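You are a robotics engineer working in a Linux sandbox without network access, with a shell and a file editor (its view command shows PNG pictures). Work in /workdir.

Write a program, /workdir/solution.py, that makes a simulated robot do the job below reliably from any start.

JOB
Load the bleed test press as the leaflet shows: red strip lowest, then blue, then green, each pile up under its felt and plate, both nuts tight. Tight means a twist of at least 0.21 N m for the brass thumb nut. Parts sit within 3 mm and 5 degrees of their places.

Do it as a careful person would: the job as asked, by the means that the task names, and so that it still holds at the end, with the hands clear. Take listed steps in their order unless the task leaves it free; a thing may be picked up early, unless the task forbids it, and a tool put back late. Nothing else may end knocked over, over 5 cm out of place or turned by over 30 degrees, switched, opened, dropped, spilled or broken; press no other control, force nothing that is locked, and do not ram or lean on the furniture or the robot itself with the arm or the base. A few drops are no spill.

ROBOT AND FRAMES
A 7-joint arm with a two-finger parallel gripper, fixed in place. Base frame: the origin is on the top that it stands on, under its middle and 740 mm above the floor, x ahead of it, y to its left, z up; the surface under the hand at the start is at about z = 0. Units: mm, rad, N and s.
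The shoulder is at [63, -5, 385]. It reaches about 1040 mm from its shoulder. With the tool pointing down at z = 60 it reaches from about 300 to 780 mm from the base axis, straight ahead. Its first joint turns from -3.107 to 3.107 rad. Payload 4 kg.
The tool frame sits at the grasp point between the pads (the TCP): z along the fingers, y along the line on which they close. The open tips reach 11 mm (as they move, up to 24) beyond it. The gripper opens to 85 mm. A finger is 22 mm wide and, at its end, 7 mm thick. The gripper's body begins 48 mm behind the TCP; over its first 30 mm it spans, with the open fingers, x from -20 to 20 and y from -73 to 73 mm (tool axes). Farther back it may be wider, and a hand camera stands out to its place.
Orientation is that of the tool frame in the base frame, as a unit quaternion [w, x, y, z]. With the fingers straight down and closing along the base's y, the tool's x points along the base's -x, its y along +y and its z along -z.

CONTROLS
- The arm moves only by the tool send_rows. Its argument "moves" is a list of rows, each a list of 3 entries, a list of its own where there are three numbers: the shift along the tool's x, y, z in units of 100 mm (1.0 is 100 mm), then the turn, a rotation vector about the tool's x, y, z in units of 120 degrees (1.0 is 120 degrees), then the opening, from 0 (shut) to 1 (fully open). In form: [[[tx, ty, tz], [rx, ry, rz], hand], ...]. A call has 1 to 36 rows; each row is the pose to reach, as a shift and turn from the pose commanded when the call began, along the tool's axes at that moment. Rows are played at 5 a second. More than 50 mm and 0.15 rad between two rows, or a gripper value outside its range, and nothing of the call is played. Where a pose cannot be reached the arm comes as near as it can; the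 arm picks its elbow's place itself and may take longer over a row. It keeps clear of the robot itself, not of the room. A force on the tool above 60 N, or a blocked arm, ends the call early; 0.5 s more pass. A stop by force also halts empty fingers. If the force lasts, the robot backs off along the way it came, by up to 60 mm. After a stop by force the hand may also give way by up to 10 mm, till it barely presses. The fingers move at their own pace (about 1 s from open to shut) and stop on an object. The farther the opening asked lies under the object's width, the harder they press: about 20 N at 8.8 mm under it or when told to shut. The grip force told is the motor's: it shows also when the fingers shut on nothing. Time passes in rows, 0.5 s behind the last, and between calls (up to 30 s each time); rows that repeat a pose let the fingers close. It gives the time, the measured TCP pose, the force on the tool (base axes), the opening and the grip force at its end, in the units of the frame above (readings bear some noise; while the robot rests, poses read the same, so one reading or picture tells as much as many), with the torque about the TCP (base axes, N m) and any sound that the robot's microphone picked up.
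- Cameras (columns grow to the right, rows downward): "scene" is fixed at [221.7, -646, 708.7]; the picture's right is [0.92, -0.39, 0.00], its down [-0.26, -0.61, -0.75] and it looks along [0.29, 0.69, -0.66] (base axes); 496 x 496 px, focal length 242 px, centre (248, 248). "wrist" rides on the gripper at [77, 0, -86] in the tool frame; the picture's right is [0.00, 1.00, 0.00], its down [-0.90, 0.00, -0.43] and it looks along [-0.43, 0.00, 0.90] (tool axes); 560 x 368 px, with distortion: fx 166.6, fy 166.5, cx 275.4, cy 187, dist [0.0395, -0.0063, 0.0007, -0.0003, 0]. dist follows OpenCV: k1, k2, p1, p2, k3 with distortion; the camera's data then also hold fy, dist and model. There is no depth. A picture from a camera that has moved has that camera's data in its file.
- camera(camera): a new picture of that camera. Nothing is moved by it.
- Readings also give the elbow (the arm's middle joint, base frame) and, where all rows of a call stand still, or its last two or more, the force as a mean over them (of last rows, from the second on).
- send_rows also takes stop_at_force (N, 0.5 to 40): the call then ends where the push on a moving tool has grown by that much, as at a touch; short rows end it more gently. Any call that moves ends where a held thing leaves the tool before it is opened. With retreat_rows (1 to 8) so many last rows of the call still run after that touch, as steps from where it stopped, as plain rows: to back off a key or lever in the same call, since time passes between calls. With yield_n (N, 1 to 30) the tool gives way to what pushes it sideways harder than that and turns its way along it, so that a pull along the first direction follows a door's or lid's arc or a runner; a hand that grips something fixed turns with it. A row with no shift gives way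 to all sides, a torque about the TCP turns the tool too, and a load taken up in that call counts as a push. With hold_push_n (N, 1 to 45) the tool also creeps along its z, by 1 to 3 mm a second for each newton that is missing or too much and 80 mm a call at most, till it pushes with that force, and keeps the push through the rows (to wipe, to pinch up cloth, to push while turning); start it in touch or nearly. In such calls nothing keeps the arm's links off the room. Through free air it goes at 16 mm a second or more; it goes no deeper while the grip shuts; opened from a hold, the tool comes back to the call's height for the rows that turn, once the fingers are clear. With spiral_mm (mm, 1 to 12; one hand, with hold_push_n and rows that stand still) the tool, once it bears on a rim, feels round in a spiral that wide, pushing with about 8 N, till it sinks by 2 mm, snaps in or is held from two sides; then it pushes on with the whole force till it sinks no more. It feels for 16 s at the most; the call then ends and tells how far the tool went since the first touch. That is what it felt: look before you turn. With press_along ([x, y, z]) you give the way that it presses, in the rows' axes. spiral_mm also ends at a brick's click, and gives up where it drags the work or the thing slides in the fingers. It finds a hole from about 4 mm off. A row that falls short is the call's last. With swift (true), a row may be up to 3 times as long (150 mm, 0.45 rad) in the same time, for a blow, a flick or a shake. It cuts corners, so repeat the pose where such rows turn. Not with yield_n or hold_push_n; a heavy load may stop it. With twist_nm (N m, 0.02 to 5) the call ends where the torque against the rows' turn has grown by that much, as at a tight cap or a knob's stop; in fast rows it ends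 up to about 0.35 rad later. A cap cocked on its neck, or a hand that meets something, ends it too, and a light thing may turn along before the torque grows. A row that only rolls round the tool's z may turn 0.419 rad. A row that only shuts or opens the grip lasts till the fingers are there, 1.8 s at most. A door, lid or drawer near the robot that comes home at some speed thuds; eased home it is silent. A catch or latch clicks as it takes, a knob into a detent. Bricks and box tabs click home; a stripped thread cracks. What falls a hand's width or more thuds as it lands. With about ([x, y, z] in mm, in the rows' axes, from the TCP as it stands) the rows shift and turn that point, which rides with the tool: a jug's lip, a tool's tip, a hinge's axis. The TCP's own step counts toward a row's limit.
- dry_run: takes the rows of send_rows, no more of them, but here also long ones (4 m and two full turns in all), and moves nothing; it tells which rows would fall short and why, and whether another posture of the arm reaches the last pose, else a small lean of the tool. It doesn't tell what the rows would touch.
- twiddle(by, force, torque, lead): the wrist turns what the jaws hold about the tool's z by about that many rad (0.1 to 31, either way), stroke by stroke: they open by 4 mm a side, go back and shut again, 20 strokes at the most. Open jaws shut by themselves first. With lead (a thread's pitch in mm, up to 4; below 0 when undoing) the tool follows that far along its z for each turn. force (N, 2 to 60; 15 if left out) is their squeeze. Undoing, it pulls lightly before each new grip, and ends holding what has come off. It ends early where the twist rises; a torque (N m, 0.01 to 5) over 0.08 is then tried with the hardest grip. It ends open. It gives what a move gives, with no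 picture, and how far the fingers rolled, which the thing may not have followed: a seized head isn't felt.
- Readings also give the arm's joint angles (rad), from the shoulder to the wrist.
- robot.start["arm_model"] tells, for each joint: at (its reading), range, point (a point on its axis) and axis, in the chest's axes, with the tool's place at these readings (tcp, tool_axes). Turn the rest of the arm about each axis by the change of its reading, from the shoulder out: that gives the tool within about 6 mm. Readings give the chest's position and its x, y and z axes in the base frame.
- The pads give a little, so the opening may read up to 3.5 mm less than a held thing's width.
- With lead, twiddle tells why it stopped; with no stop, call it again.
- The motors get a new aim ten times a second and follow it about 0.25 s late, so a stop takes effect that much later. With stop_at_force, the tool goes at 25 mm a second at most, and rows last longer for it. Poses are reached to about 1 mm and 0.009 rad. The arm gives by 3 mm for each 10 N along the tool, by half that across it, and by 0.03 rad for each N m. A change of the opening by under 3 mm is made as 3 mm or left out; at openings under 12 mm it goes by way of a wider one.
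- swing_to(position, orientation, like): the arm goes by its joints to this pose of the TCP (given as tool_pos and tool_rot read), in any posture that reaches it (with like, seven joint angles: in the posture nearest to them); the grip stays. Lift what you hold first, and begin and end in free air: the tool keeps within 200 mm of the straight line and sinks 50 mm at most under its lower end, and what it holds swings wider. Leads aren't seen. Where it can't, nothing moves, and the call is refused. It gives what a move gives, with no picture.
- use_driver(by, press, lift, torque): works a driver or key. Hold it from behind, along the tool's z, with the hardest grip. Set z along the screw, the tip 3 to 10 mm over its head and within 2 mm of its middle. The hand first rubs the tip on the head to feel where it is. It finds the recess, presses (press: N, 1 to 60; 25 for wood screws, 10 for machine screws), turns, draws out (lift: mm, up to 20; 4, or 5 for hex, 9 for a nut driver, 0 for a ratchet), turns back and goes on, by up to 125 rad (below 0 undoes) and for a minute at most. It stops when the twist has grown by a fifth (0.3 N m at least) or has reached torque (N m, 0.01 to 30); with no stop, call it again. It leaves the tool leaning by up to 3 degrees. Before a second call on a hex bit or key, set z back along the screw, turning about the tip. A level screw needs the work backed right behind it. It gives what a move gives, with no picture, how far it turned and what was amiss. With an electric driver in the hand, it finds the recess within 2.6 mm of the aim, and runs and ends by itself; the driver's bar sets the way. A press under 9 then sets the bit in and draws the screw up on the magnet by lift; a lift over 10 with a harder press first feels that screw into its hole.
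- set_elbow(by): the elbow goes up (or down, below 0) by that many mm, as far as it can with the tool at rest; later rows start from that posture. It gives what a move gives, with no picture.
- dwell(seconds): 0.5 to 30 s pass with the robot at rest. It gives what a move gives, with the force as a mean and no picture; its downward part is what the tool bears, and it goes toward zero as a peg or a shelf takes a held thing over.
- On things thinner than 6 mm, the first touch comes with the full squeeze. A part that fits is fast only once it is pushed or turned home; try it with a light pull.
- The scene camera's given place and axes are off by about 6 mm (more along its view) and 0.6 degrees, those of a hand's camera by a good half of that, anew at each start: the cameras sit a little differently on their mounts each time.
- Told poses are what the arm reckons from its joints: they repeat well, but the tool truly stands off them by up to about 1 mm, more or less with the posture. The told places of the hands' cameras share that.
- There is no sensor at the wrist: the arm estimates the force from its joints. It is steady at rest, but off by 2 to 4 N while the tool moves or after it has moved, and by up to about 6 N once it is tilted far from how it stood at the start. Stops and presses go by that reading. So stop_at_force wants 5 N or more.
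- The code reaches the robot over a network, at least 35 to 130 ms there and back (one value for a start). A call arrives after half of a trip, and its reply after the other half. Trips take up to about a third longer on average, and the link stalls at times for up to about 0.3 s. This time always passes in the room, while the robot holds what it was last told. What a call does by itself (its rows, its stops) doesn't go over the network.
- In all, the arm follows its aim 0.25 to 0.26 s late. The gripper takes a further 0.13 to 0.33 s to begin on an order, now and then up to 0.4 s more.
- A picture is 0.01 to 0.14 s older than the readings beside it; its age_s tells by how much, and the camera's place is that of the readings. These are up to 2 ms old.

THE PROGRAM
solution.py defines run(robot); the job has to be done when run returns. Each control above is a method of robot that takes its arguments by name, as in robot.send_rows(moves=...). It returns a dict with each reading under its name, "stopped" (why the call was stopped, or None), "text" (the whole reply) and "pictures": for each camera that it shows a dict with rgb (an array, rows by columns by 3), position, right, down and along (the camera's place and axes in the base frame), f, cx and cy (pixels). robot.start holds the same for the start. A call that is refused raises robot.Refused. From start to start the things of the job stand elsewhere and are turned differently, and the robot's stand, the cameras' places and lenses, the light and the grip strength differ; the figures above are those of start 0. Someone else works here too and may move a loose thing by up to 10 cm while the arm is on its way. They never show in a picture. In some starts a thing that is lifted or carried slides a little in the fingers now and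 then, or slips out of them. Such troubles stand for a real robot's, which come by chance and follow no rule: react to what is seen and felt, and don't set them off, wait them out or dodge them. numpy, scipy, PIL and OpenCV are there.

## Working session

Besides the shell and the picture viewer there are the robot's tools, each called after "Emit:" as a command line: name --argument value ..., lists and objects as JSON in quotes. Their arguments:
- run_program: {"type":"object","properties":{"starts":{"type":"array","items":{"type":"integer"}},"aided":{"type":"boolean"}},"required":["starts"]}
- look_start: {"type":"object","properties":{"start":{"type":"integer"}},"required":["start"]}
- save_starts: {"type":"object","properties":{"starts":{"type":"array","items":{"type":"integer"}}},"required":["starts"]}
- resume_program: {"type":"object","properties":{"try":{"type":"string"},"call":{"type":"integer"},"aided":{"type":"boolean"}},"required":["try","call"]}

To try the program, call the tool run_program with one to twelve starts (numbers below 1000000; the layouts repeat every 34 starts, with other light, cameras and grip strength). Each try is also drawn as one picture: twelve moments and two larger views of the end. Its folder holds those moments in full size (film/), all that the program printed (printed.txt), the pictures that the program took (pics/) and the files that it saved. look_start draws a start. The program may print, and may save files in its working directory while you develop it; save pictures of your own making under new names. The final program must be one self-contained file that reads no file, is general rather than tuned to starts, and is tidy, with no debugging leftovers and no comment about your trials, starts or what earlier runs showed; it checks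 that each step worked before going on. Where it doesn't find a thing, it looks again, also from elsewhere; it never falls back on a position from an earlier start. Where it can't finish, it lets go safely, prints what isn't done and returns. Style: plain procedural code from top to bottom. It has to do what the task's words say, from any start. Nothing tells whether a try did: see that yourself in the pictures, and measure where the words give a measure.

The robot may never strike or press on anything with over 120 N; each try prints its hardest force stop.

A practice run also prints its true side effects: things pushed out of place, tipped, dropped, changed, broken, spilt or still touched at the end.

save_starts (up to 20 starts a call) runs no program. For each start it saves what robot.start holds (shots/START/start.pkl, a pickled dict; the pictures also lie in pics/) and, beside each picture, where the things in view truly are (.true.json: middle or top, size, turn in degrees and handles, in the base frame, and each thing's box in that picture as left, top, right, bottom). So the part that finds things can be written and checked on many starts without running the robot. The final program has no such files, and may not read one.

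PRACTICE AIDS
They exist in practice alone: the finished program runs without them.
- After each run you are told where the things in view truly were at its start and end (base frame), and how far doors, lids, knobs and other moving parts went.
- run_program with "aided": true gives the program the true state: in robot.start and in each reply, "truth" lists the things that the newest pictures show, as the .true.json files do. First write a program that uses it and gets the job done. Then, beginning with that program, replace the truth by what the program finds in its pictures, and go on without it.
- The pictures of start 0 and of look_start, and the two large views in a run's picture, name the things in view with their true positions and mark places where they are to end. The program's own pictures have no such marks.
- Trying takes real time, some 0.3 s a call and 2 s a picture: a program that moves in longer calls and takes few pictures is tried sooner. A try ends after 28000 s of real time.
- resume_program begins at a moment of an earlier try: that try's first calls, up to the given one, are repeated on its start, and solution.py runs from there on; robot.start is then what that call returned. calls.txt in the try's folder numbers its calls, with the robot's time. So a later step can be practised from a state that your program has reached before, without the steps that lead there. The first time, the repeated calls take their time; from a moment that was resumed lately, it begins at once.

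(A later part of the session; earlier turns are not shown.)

View /workdir/s5016.png

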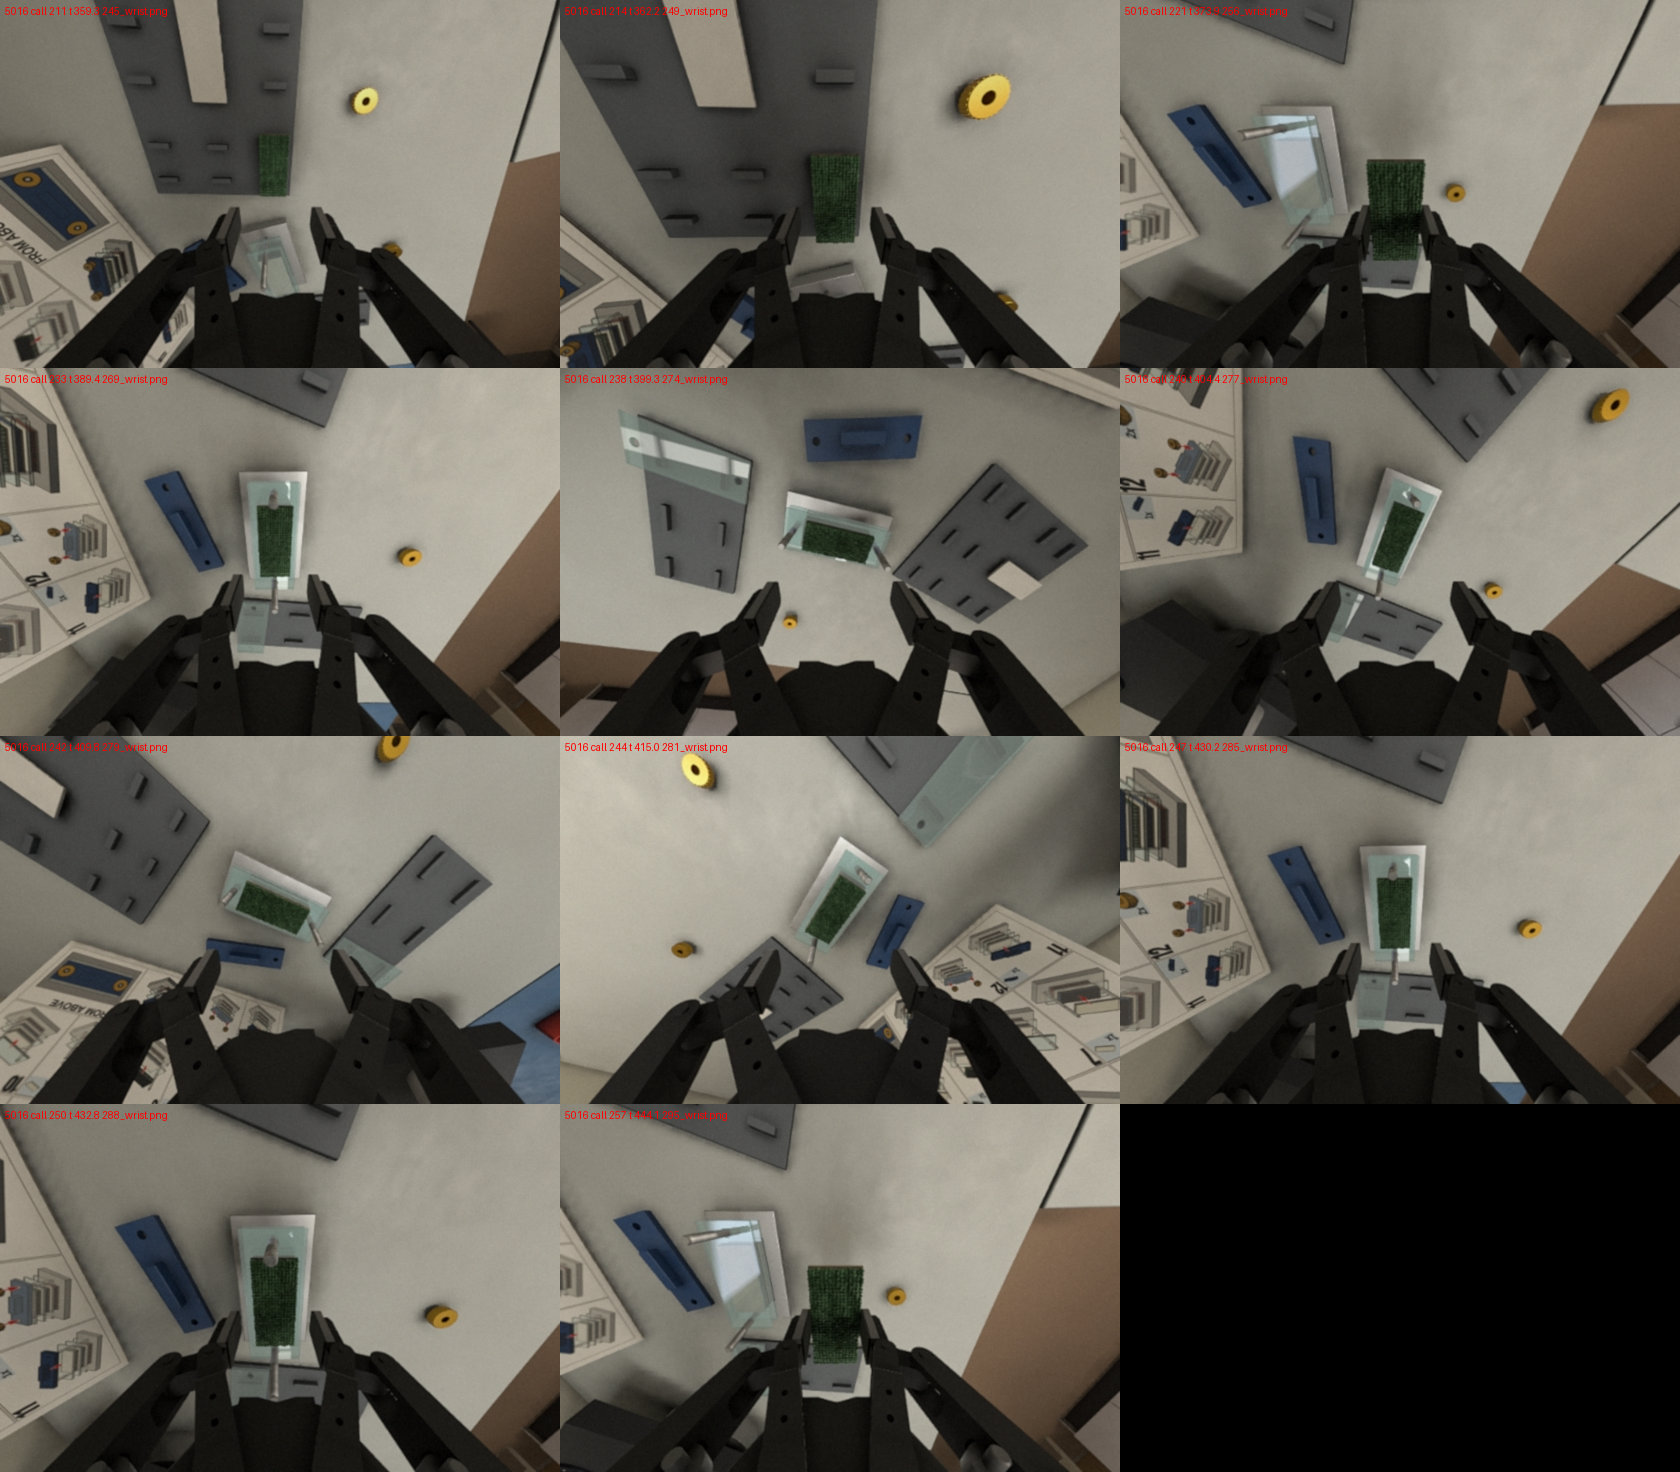

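View /workdir/s5017.png

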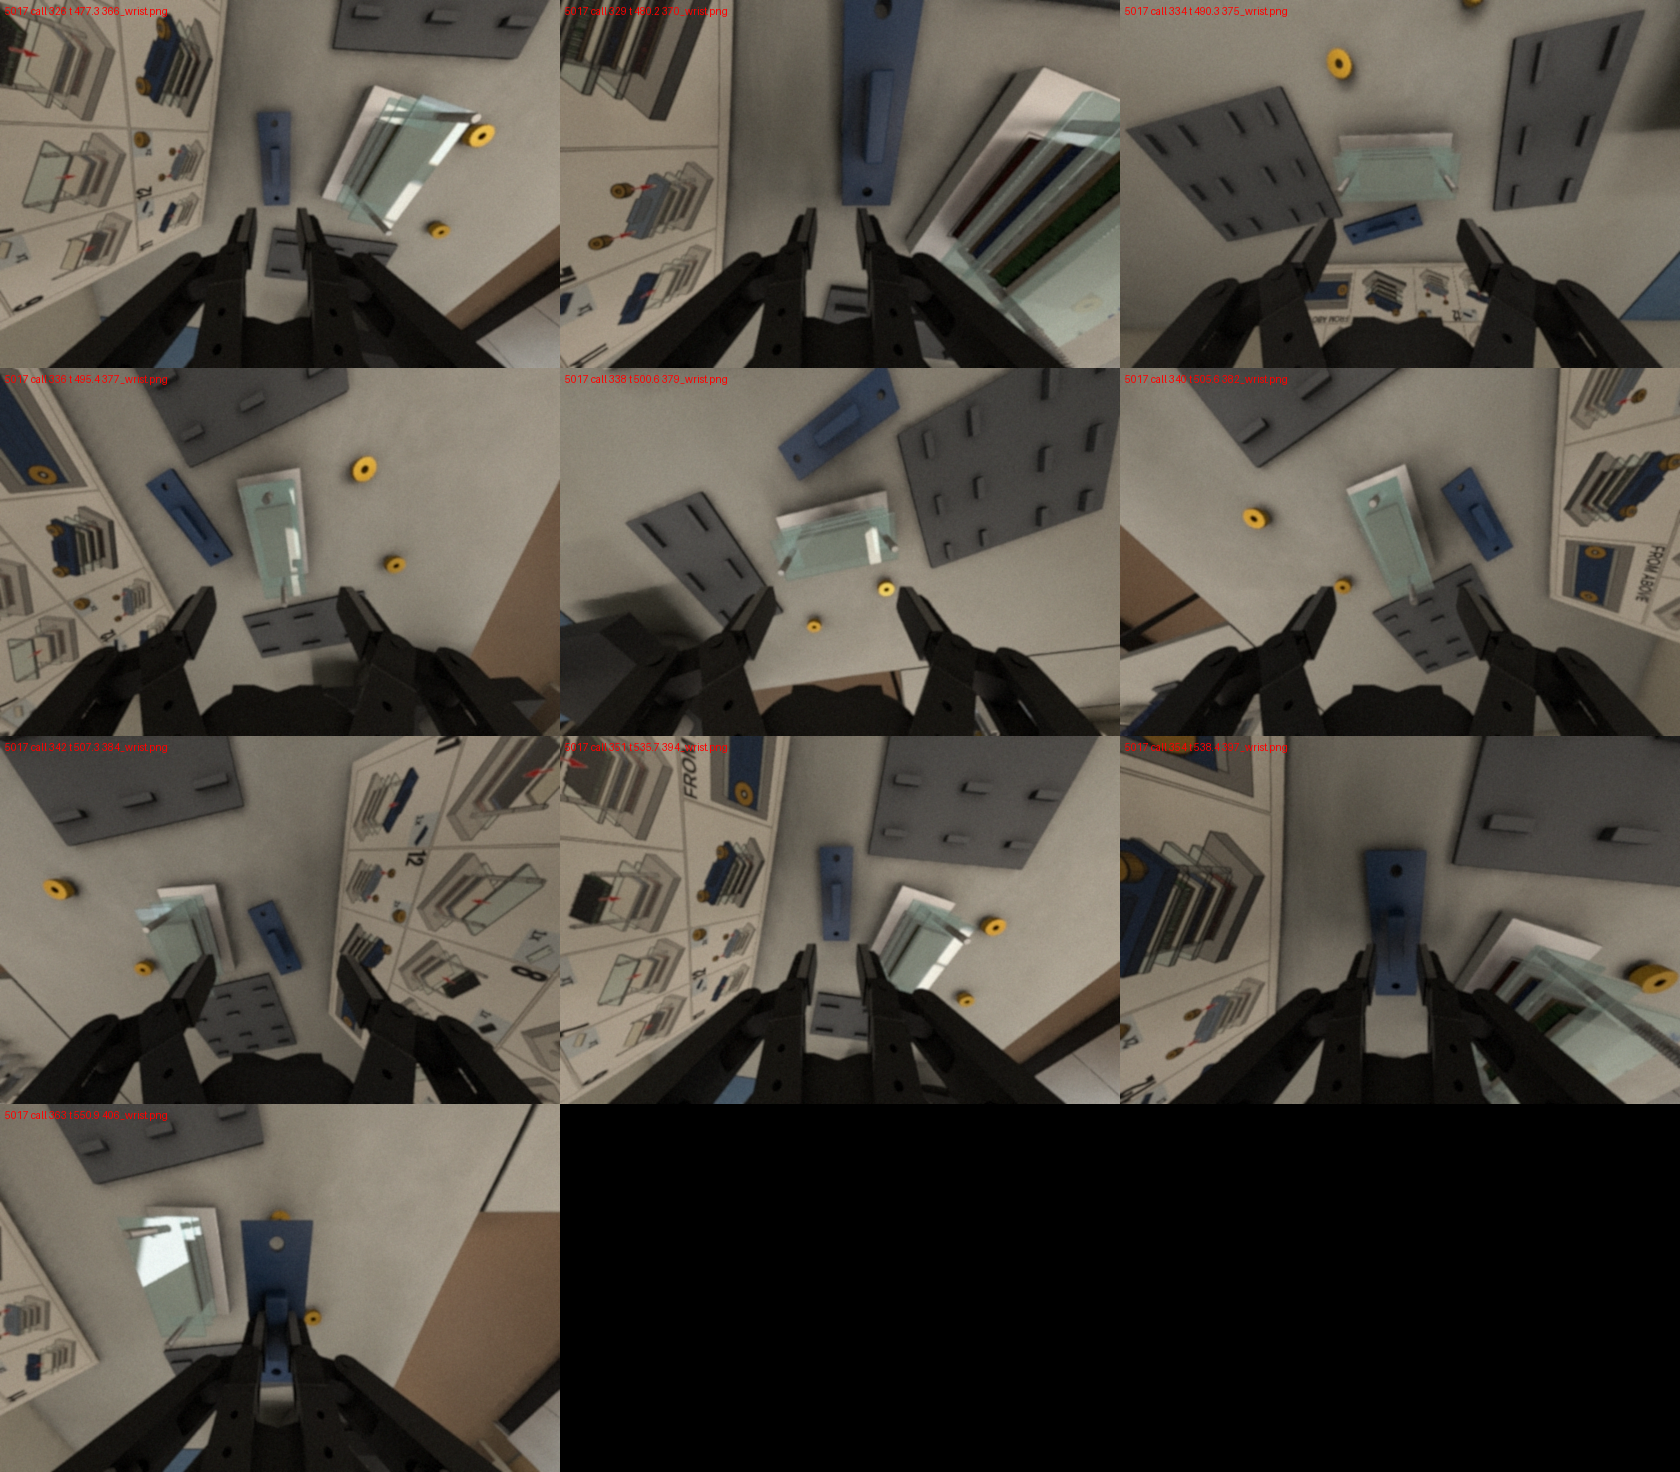

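View /workdir/s5018a.png

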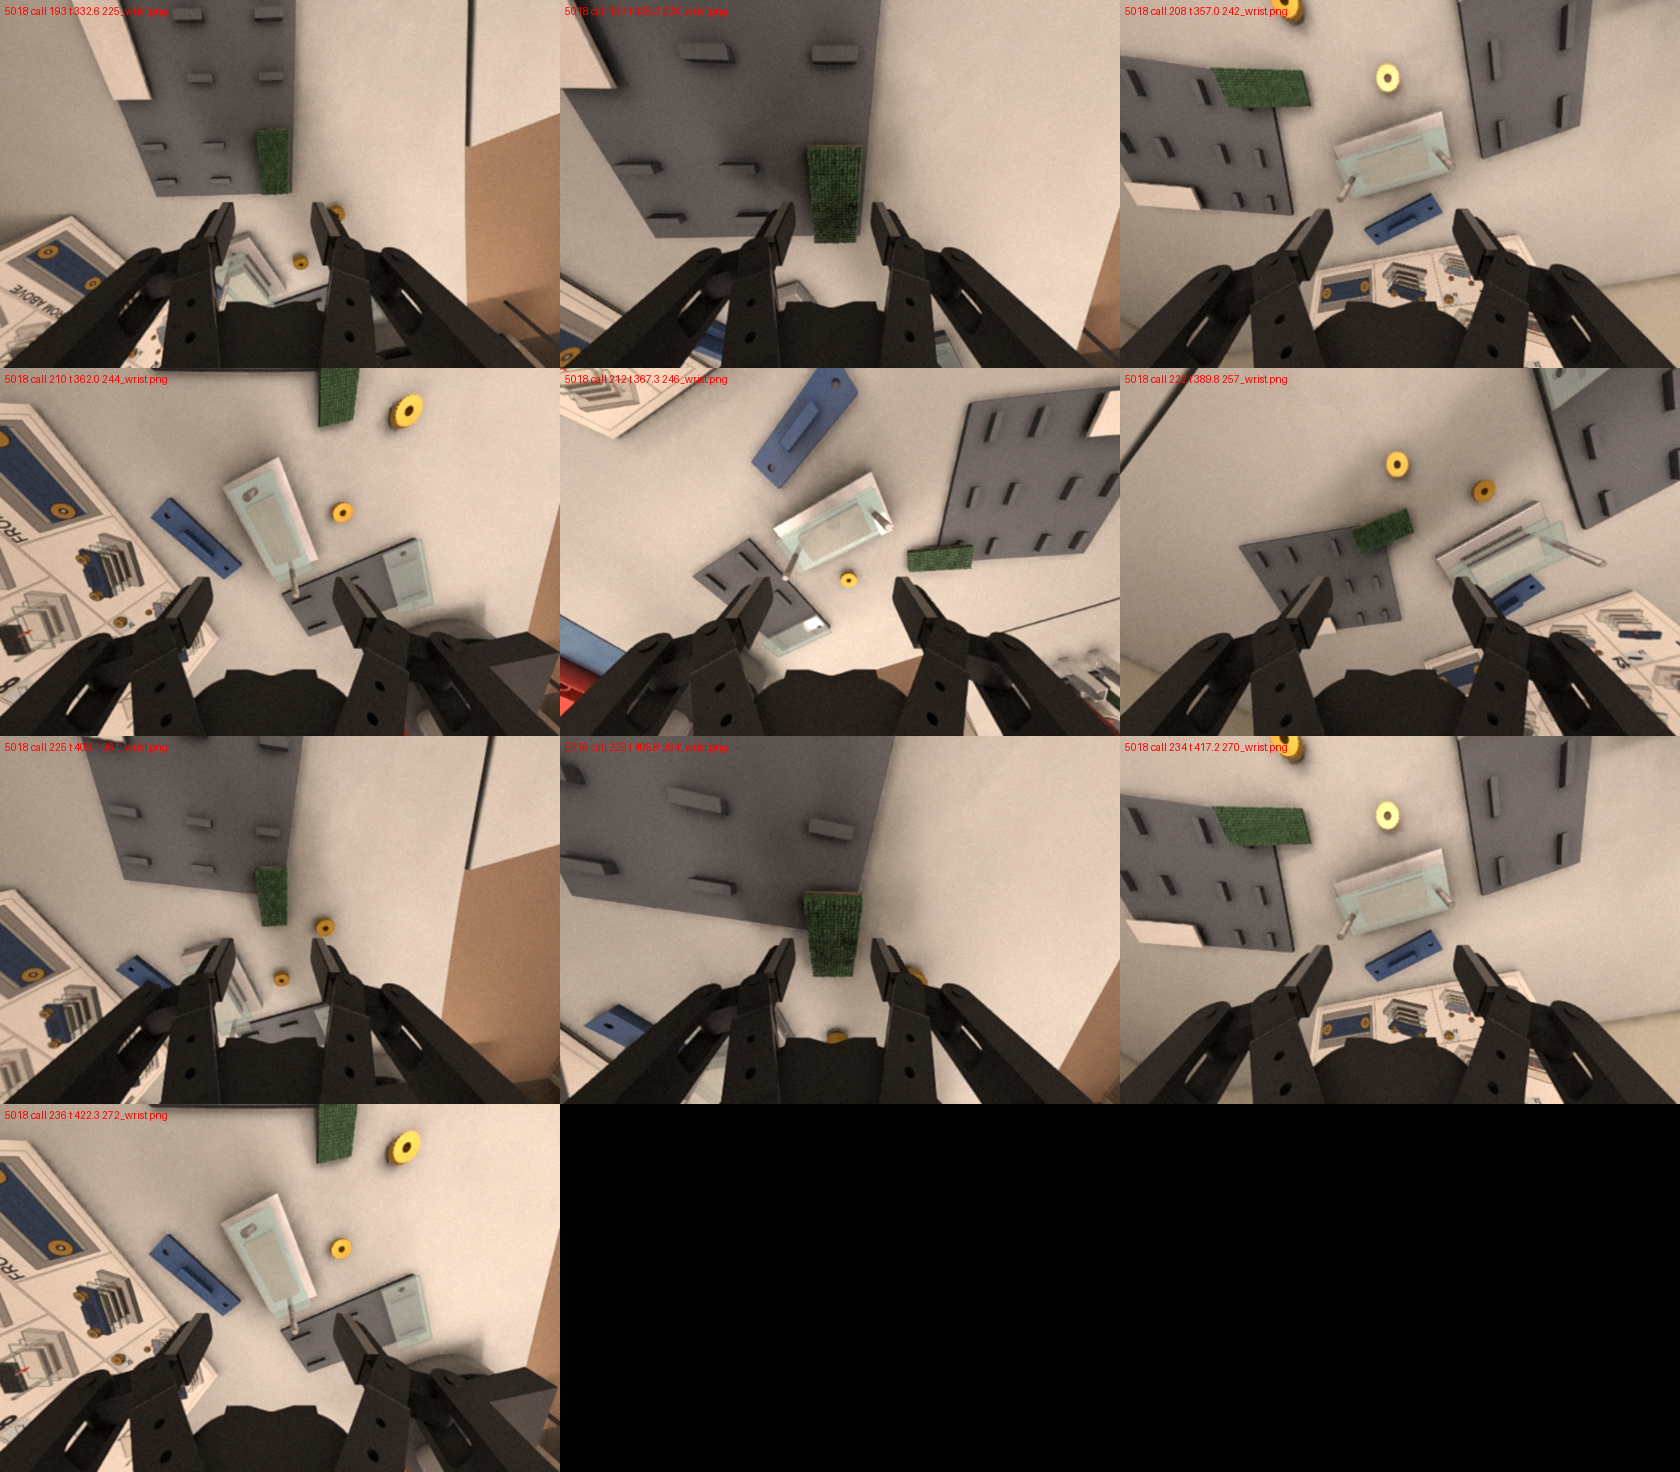

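View /workdir/s5018b.png

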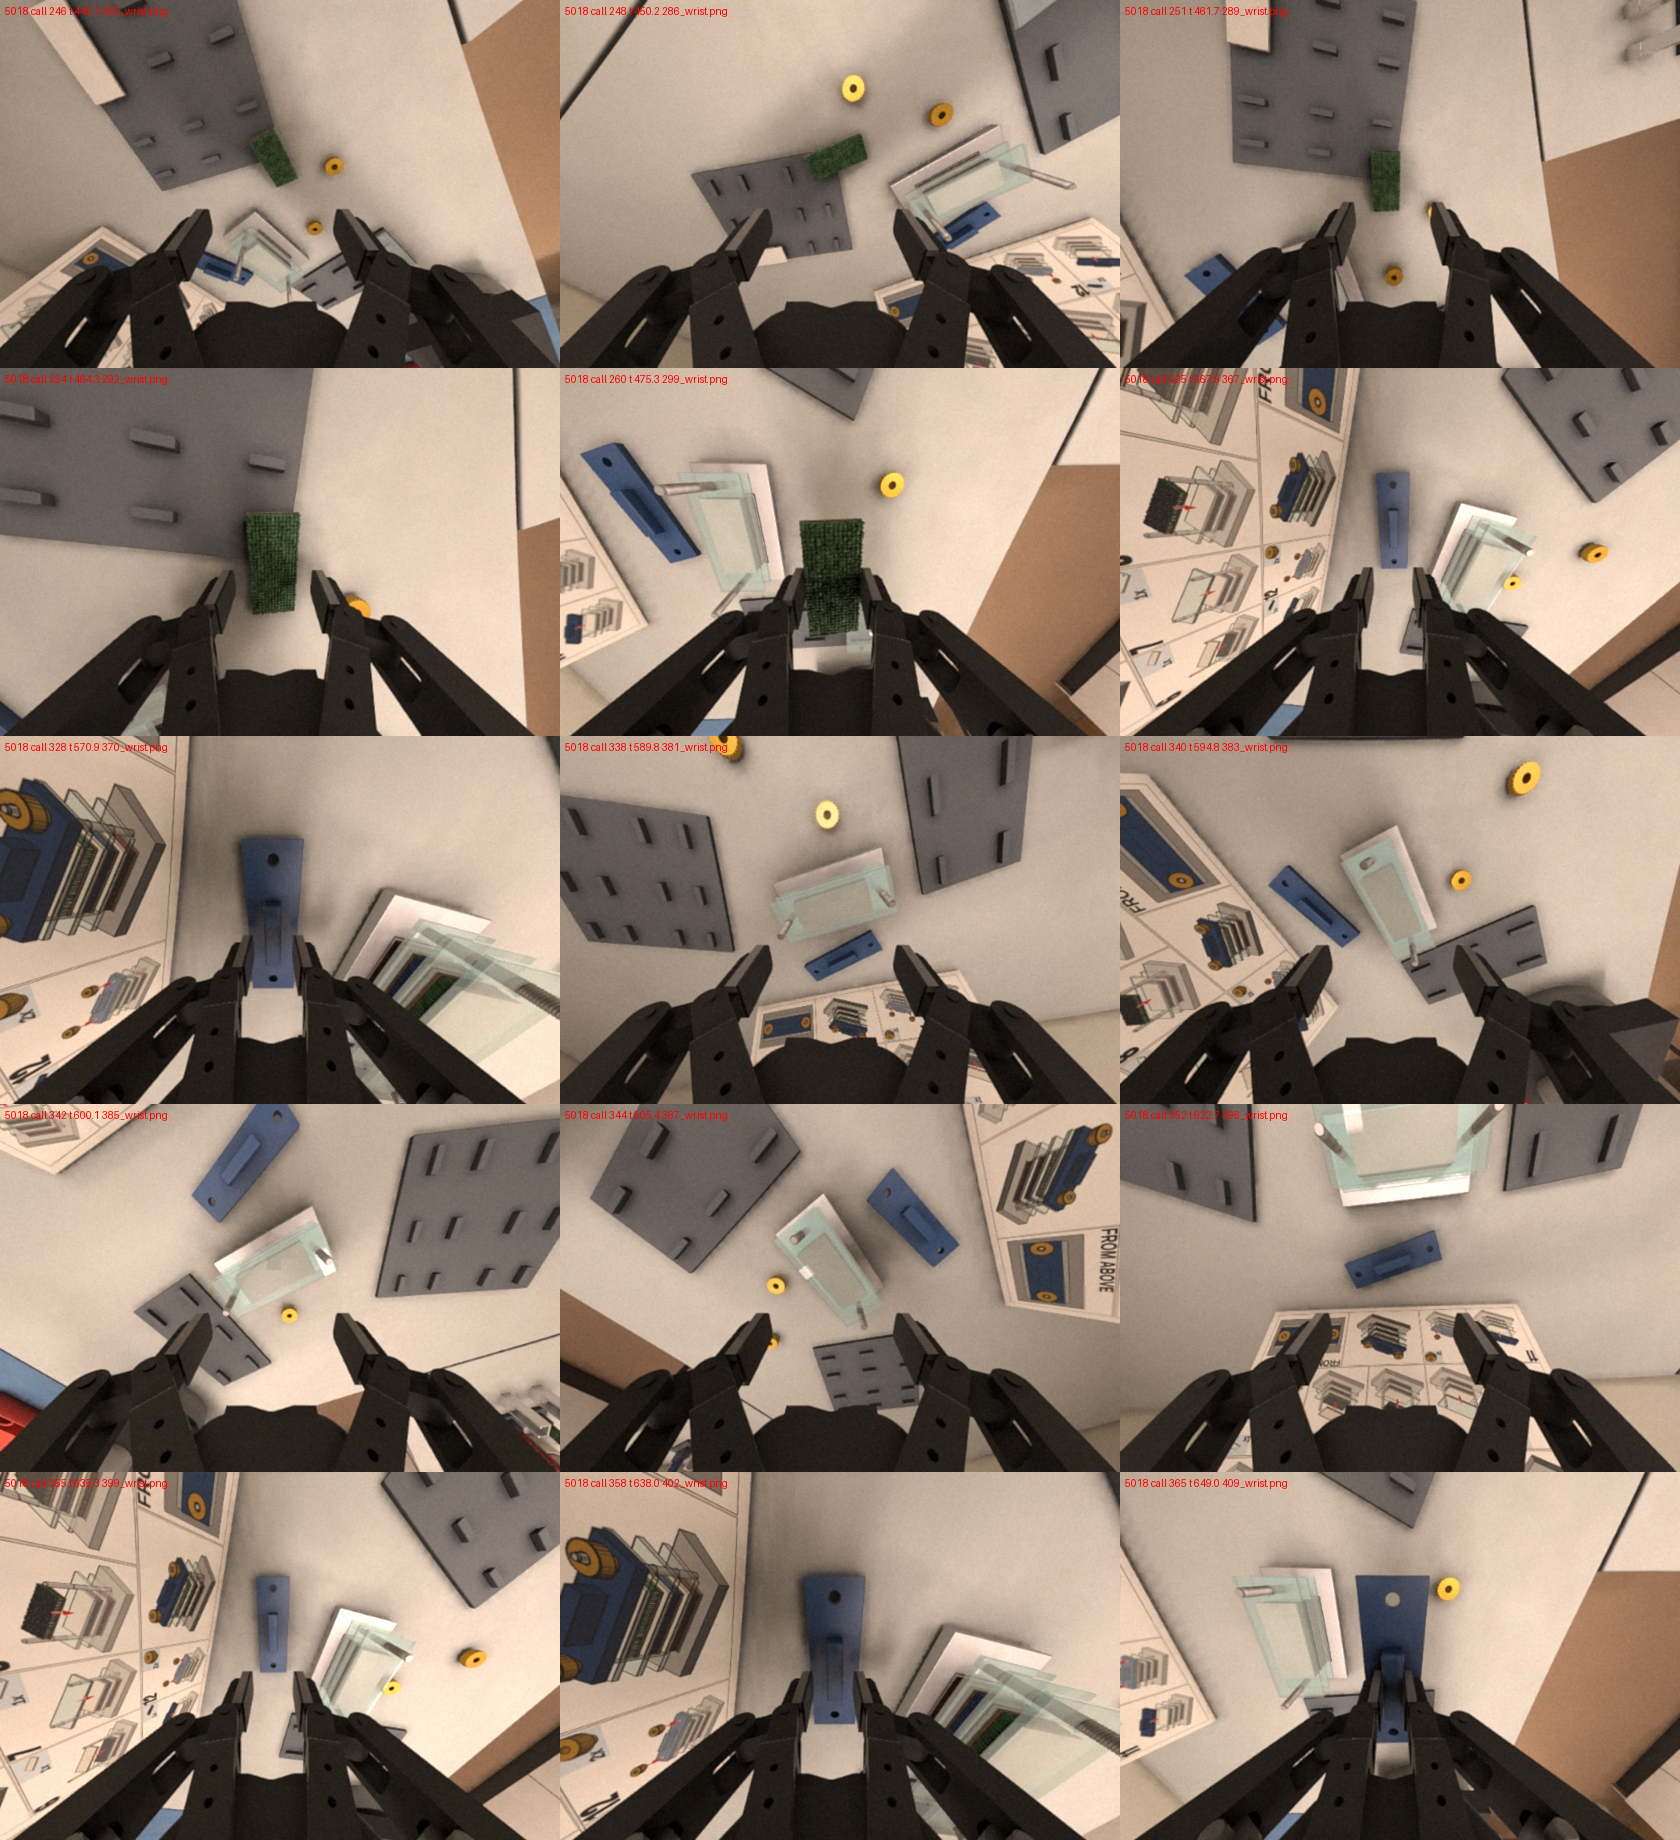

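View /workdir/s5020.png

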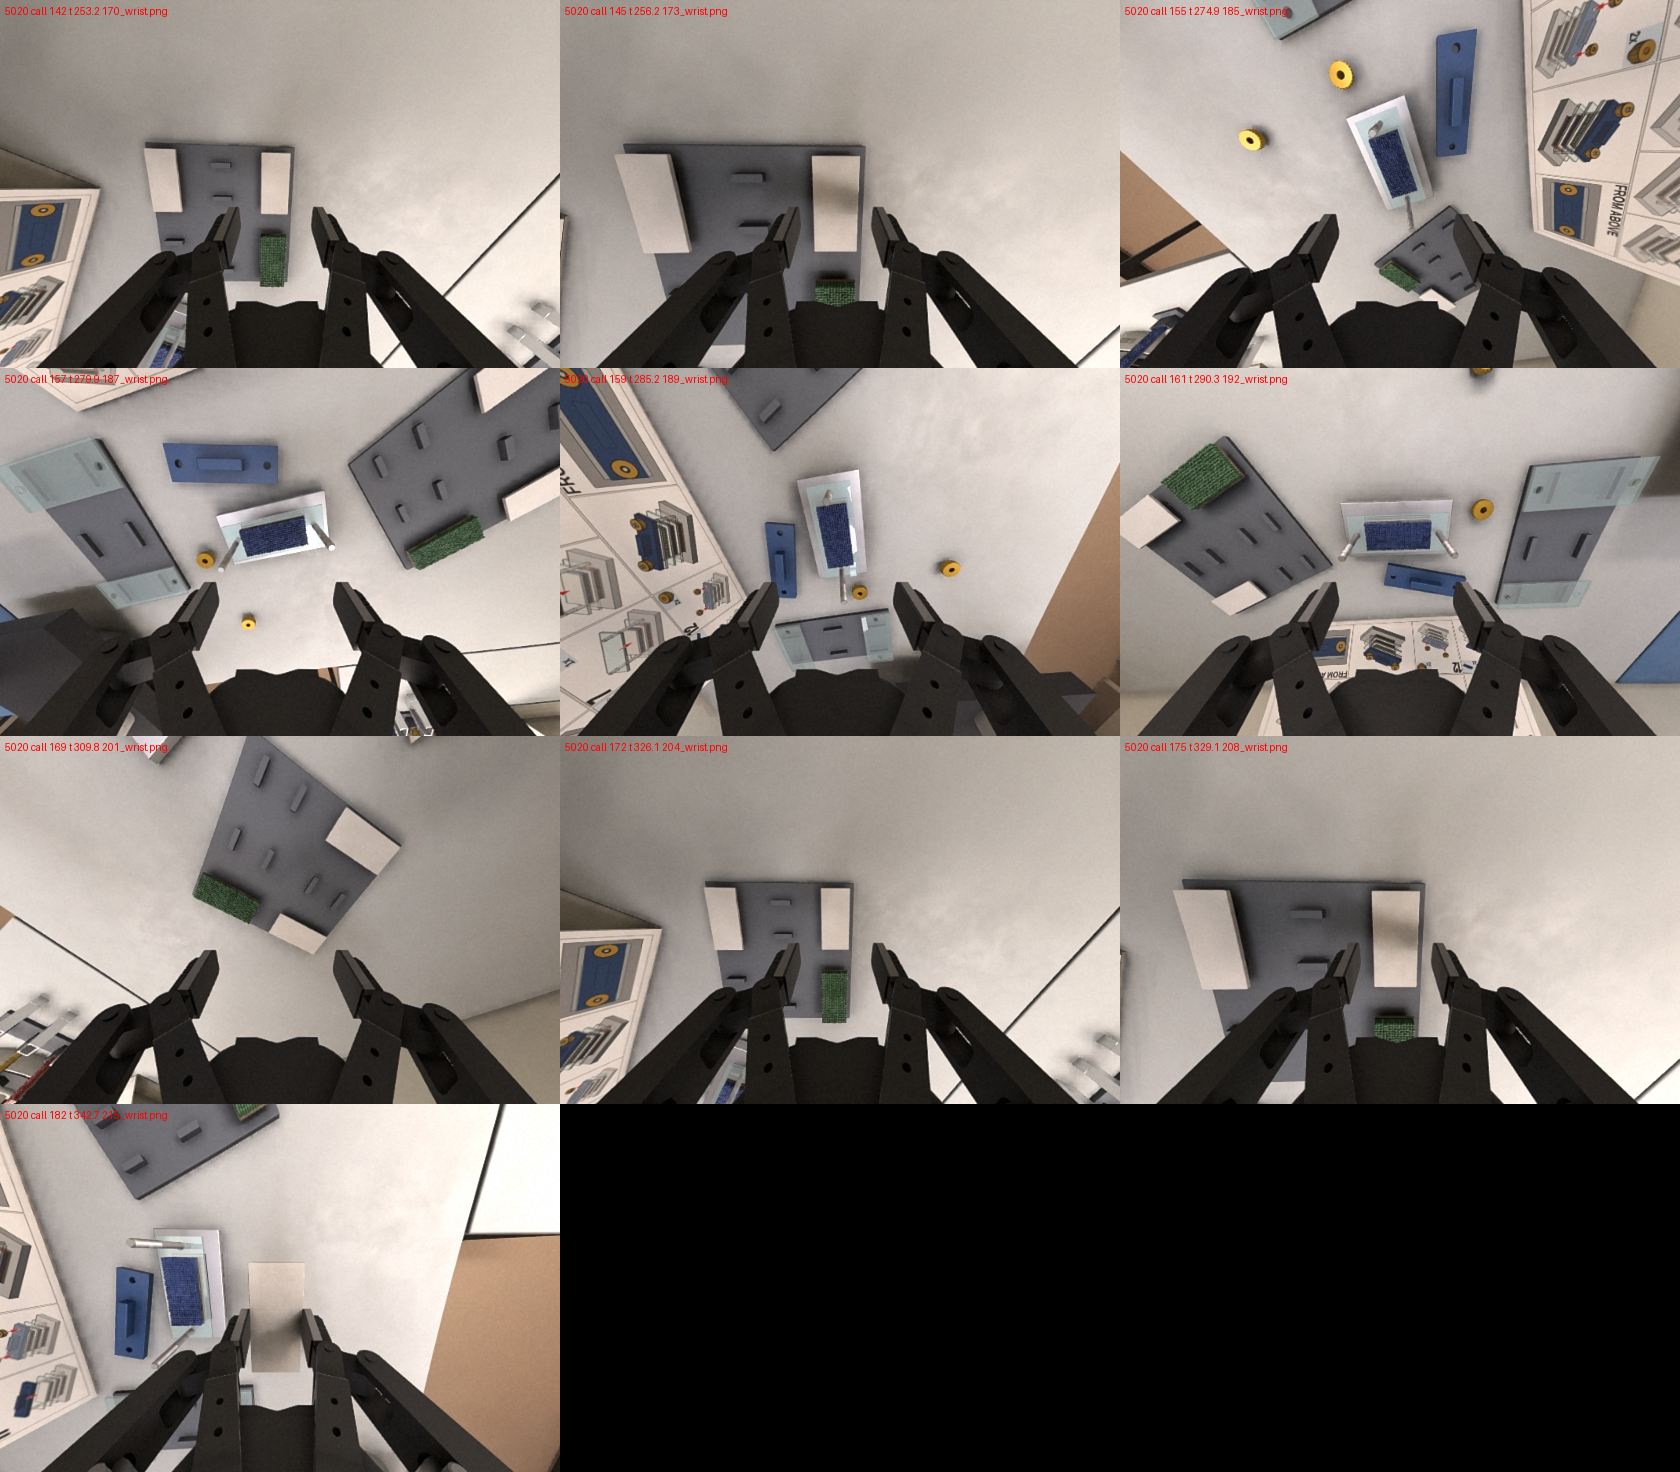

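View /workdir/runs/053_start5020/film.png

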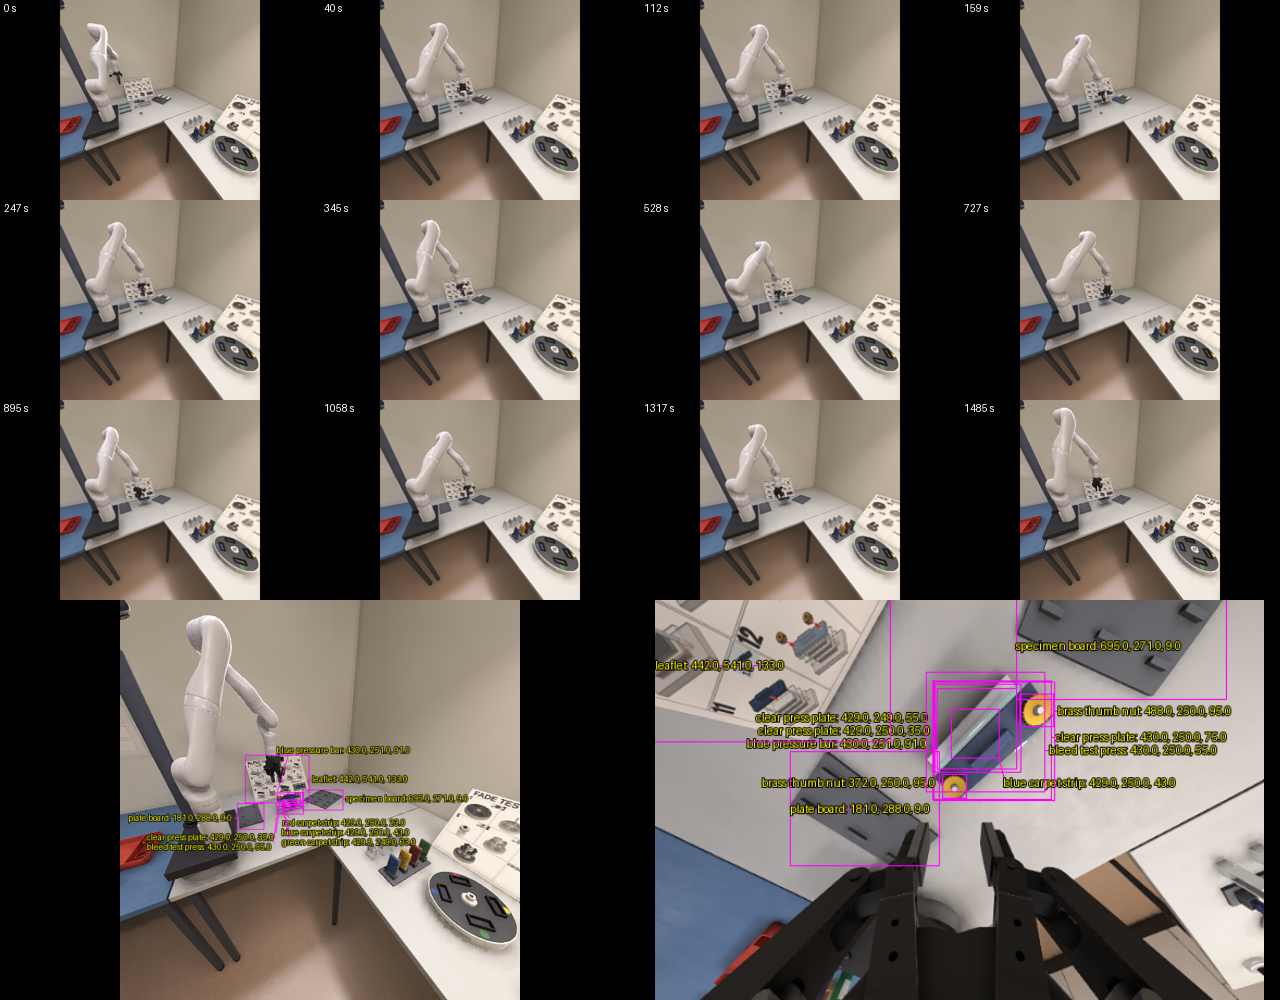

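View /workdir/runs/053_start5018/film.png

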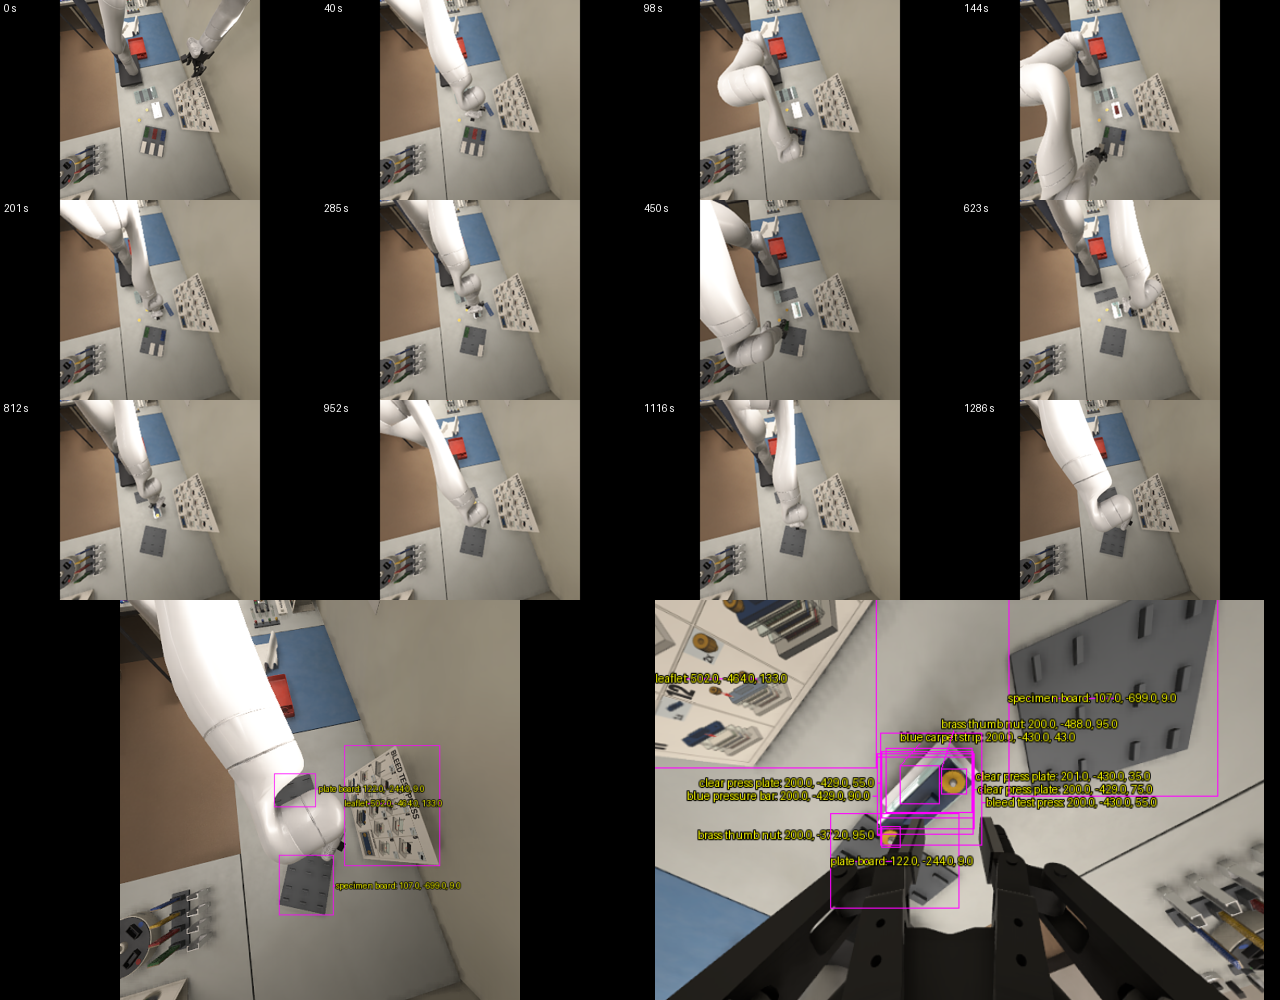

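```bash
cd /workdir && for s in 5012 5013 5014 5015 5016 5017 5018 5019 5020 5021 5022 5023; do cmp -s solution.py runs/053_start$s/solution.py && echo -n "$s same; "; done; echo; python3 -c "import ast;ast.parse(open('solution.py').read());print('parses')"; grep -n "open(\|truth\|pickle\|imwrite\|\.save(" solution.py; sed -n 196,208p runs/053_start5018/calls.txt; sed -n 328,338p runs/053_start5018/calls.txt; sed -n 145,155p runs/053_start5020/calls.txt
```

```text
5012 same; 5013 same; 5014 same; 5015 same; 5016 same; 5017 same; 5018 same; 5019 same; 5020 same; 5021 same; 5022 same; 5023 same; 
parses
196 335.3 s camera
197 336.2 s send_rows
198 337.0 s send_rows
199 340.2 s send_rows
200 341.0 s send_rows
201 342.8 s send_rows
202 344.8 s send_rows
203 346.6 s swing_to
204 347.5 s send_rows
205 348.3 s send_rows
206 350.4 s send_rows
207 356.9 s swing_to
208 357.0 s camera
328 570.9 s camera
329 571.9 s send_rows
330 574.9 s send_rows
331 575.7 s send_rows
332 577.5 s send_rows
333 578.9 s send_rows
334 580.1 s send_rows
335 580.9 s send_rows
336 583.3 s send_rows
337 589.7 s swing_to
338 589.8 s camera
145 256.2 s camera
146 259.6 s send_rows
147 260.4 s send_rows
148 262.2 s send_rows
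149 263.7 s send_rows
150 264.7 s send_rows
151 265.5 s send_rows
152 266.3 s send_rows
153 268.3 s send_rows
154 274.8 s swing_to
155 274.9 s camera
```

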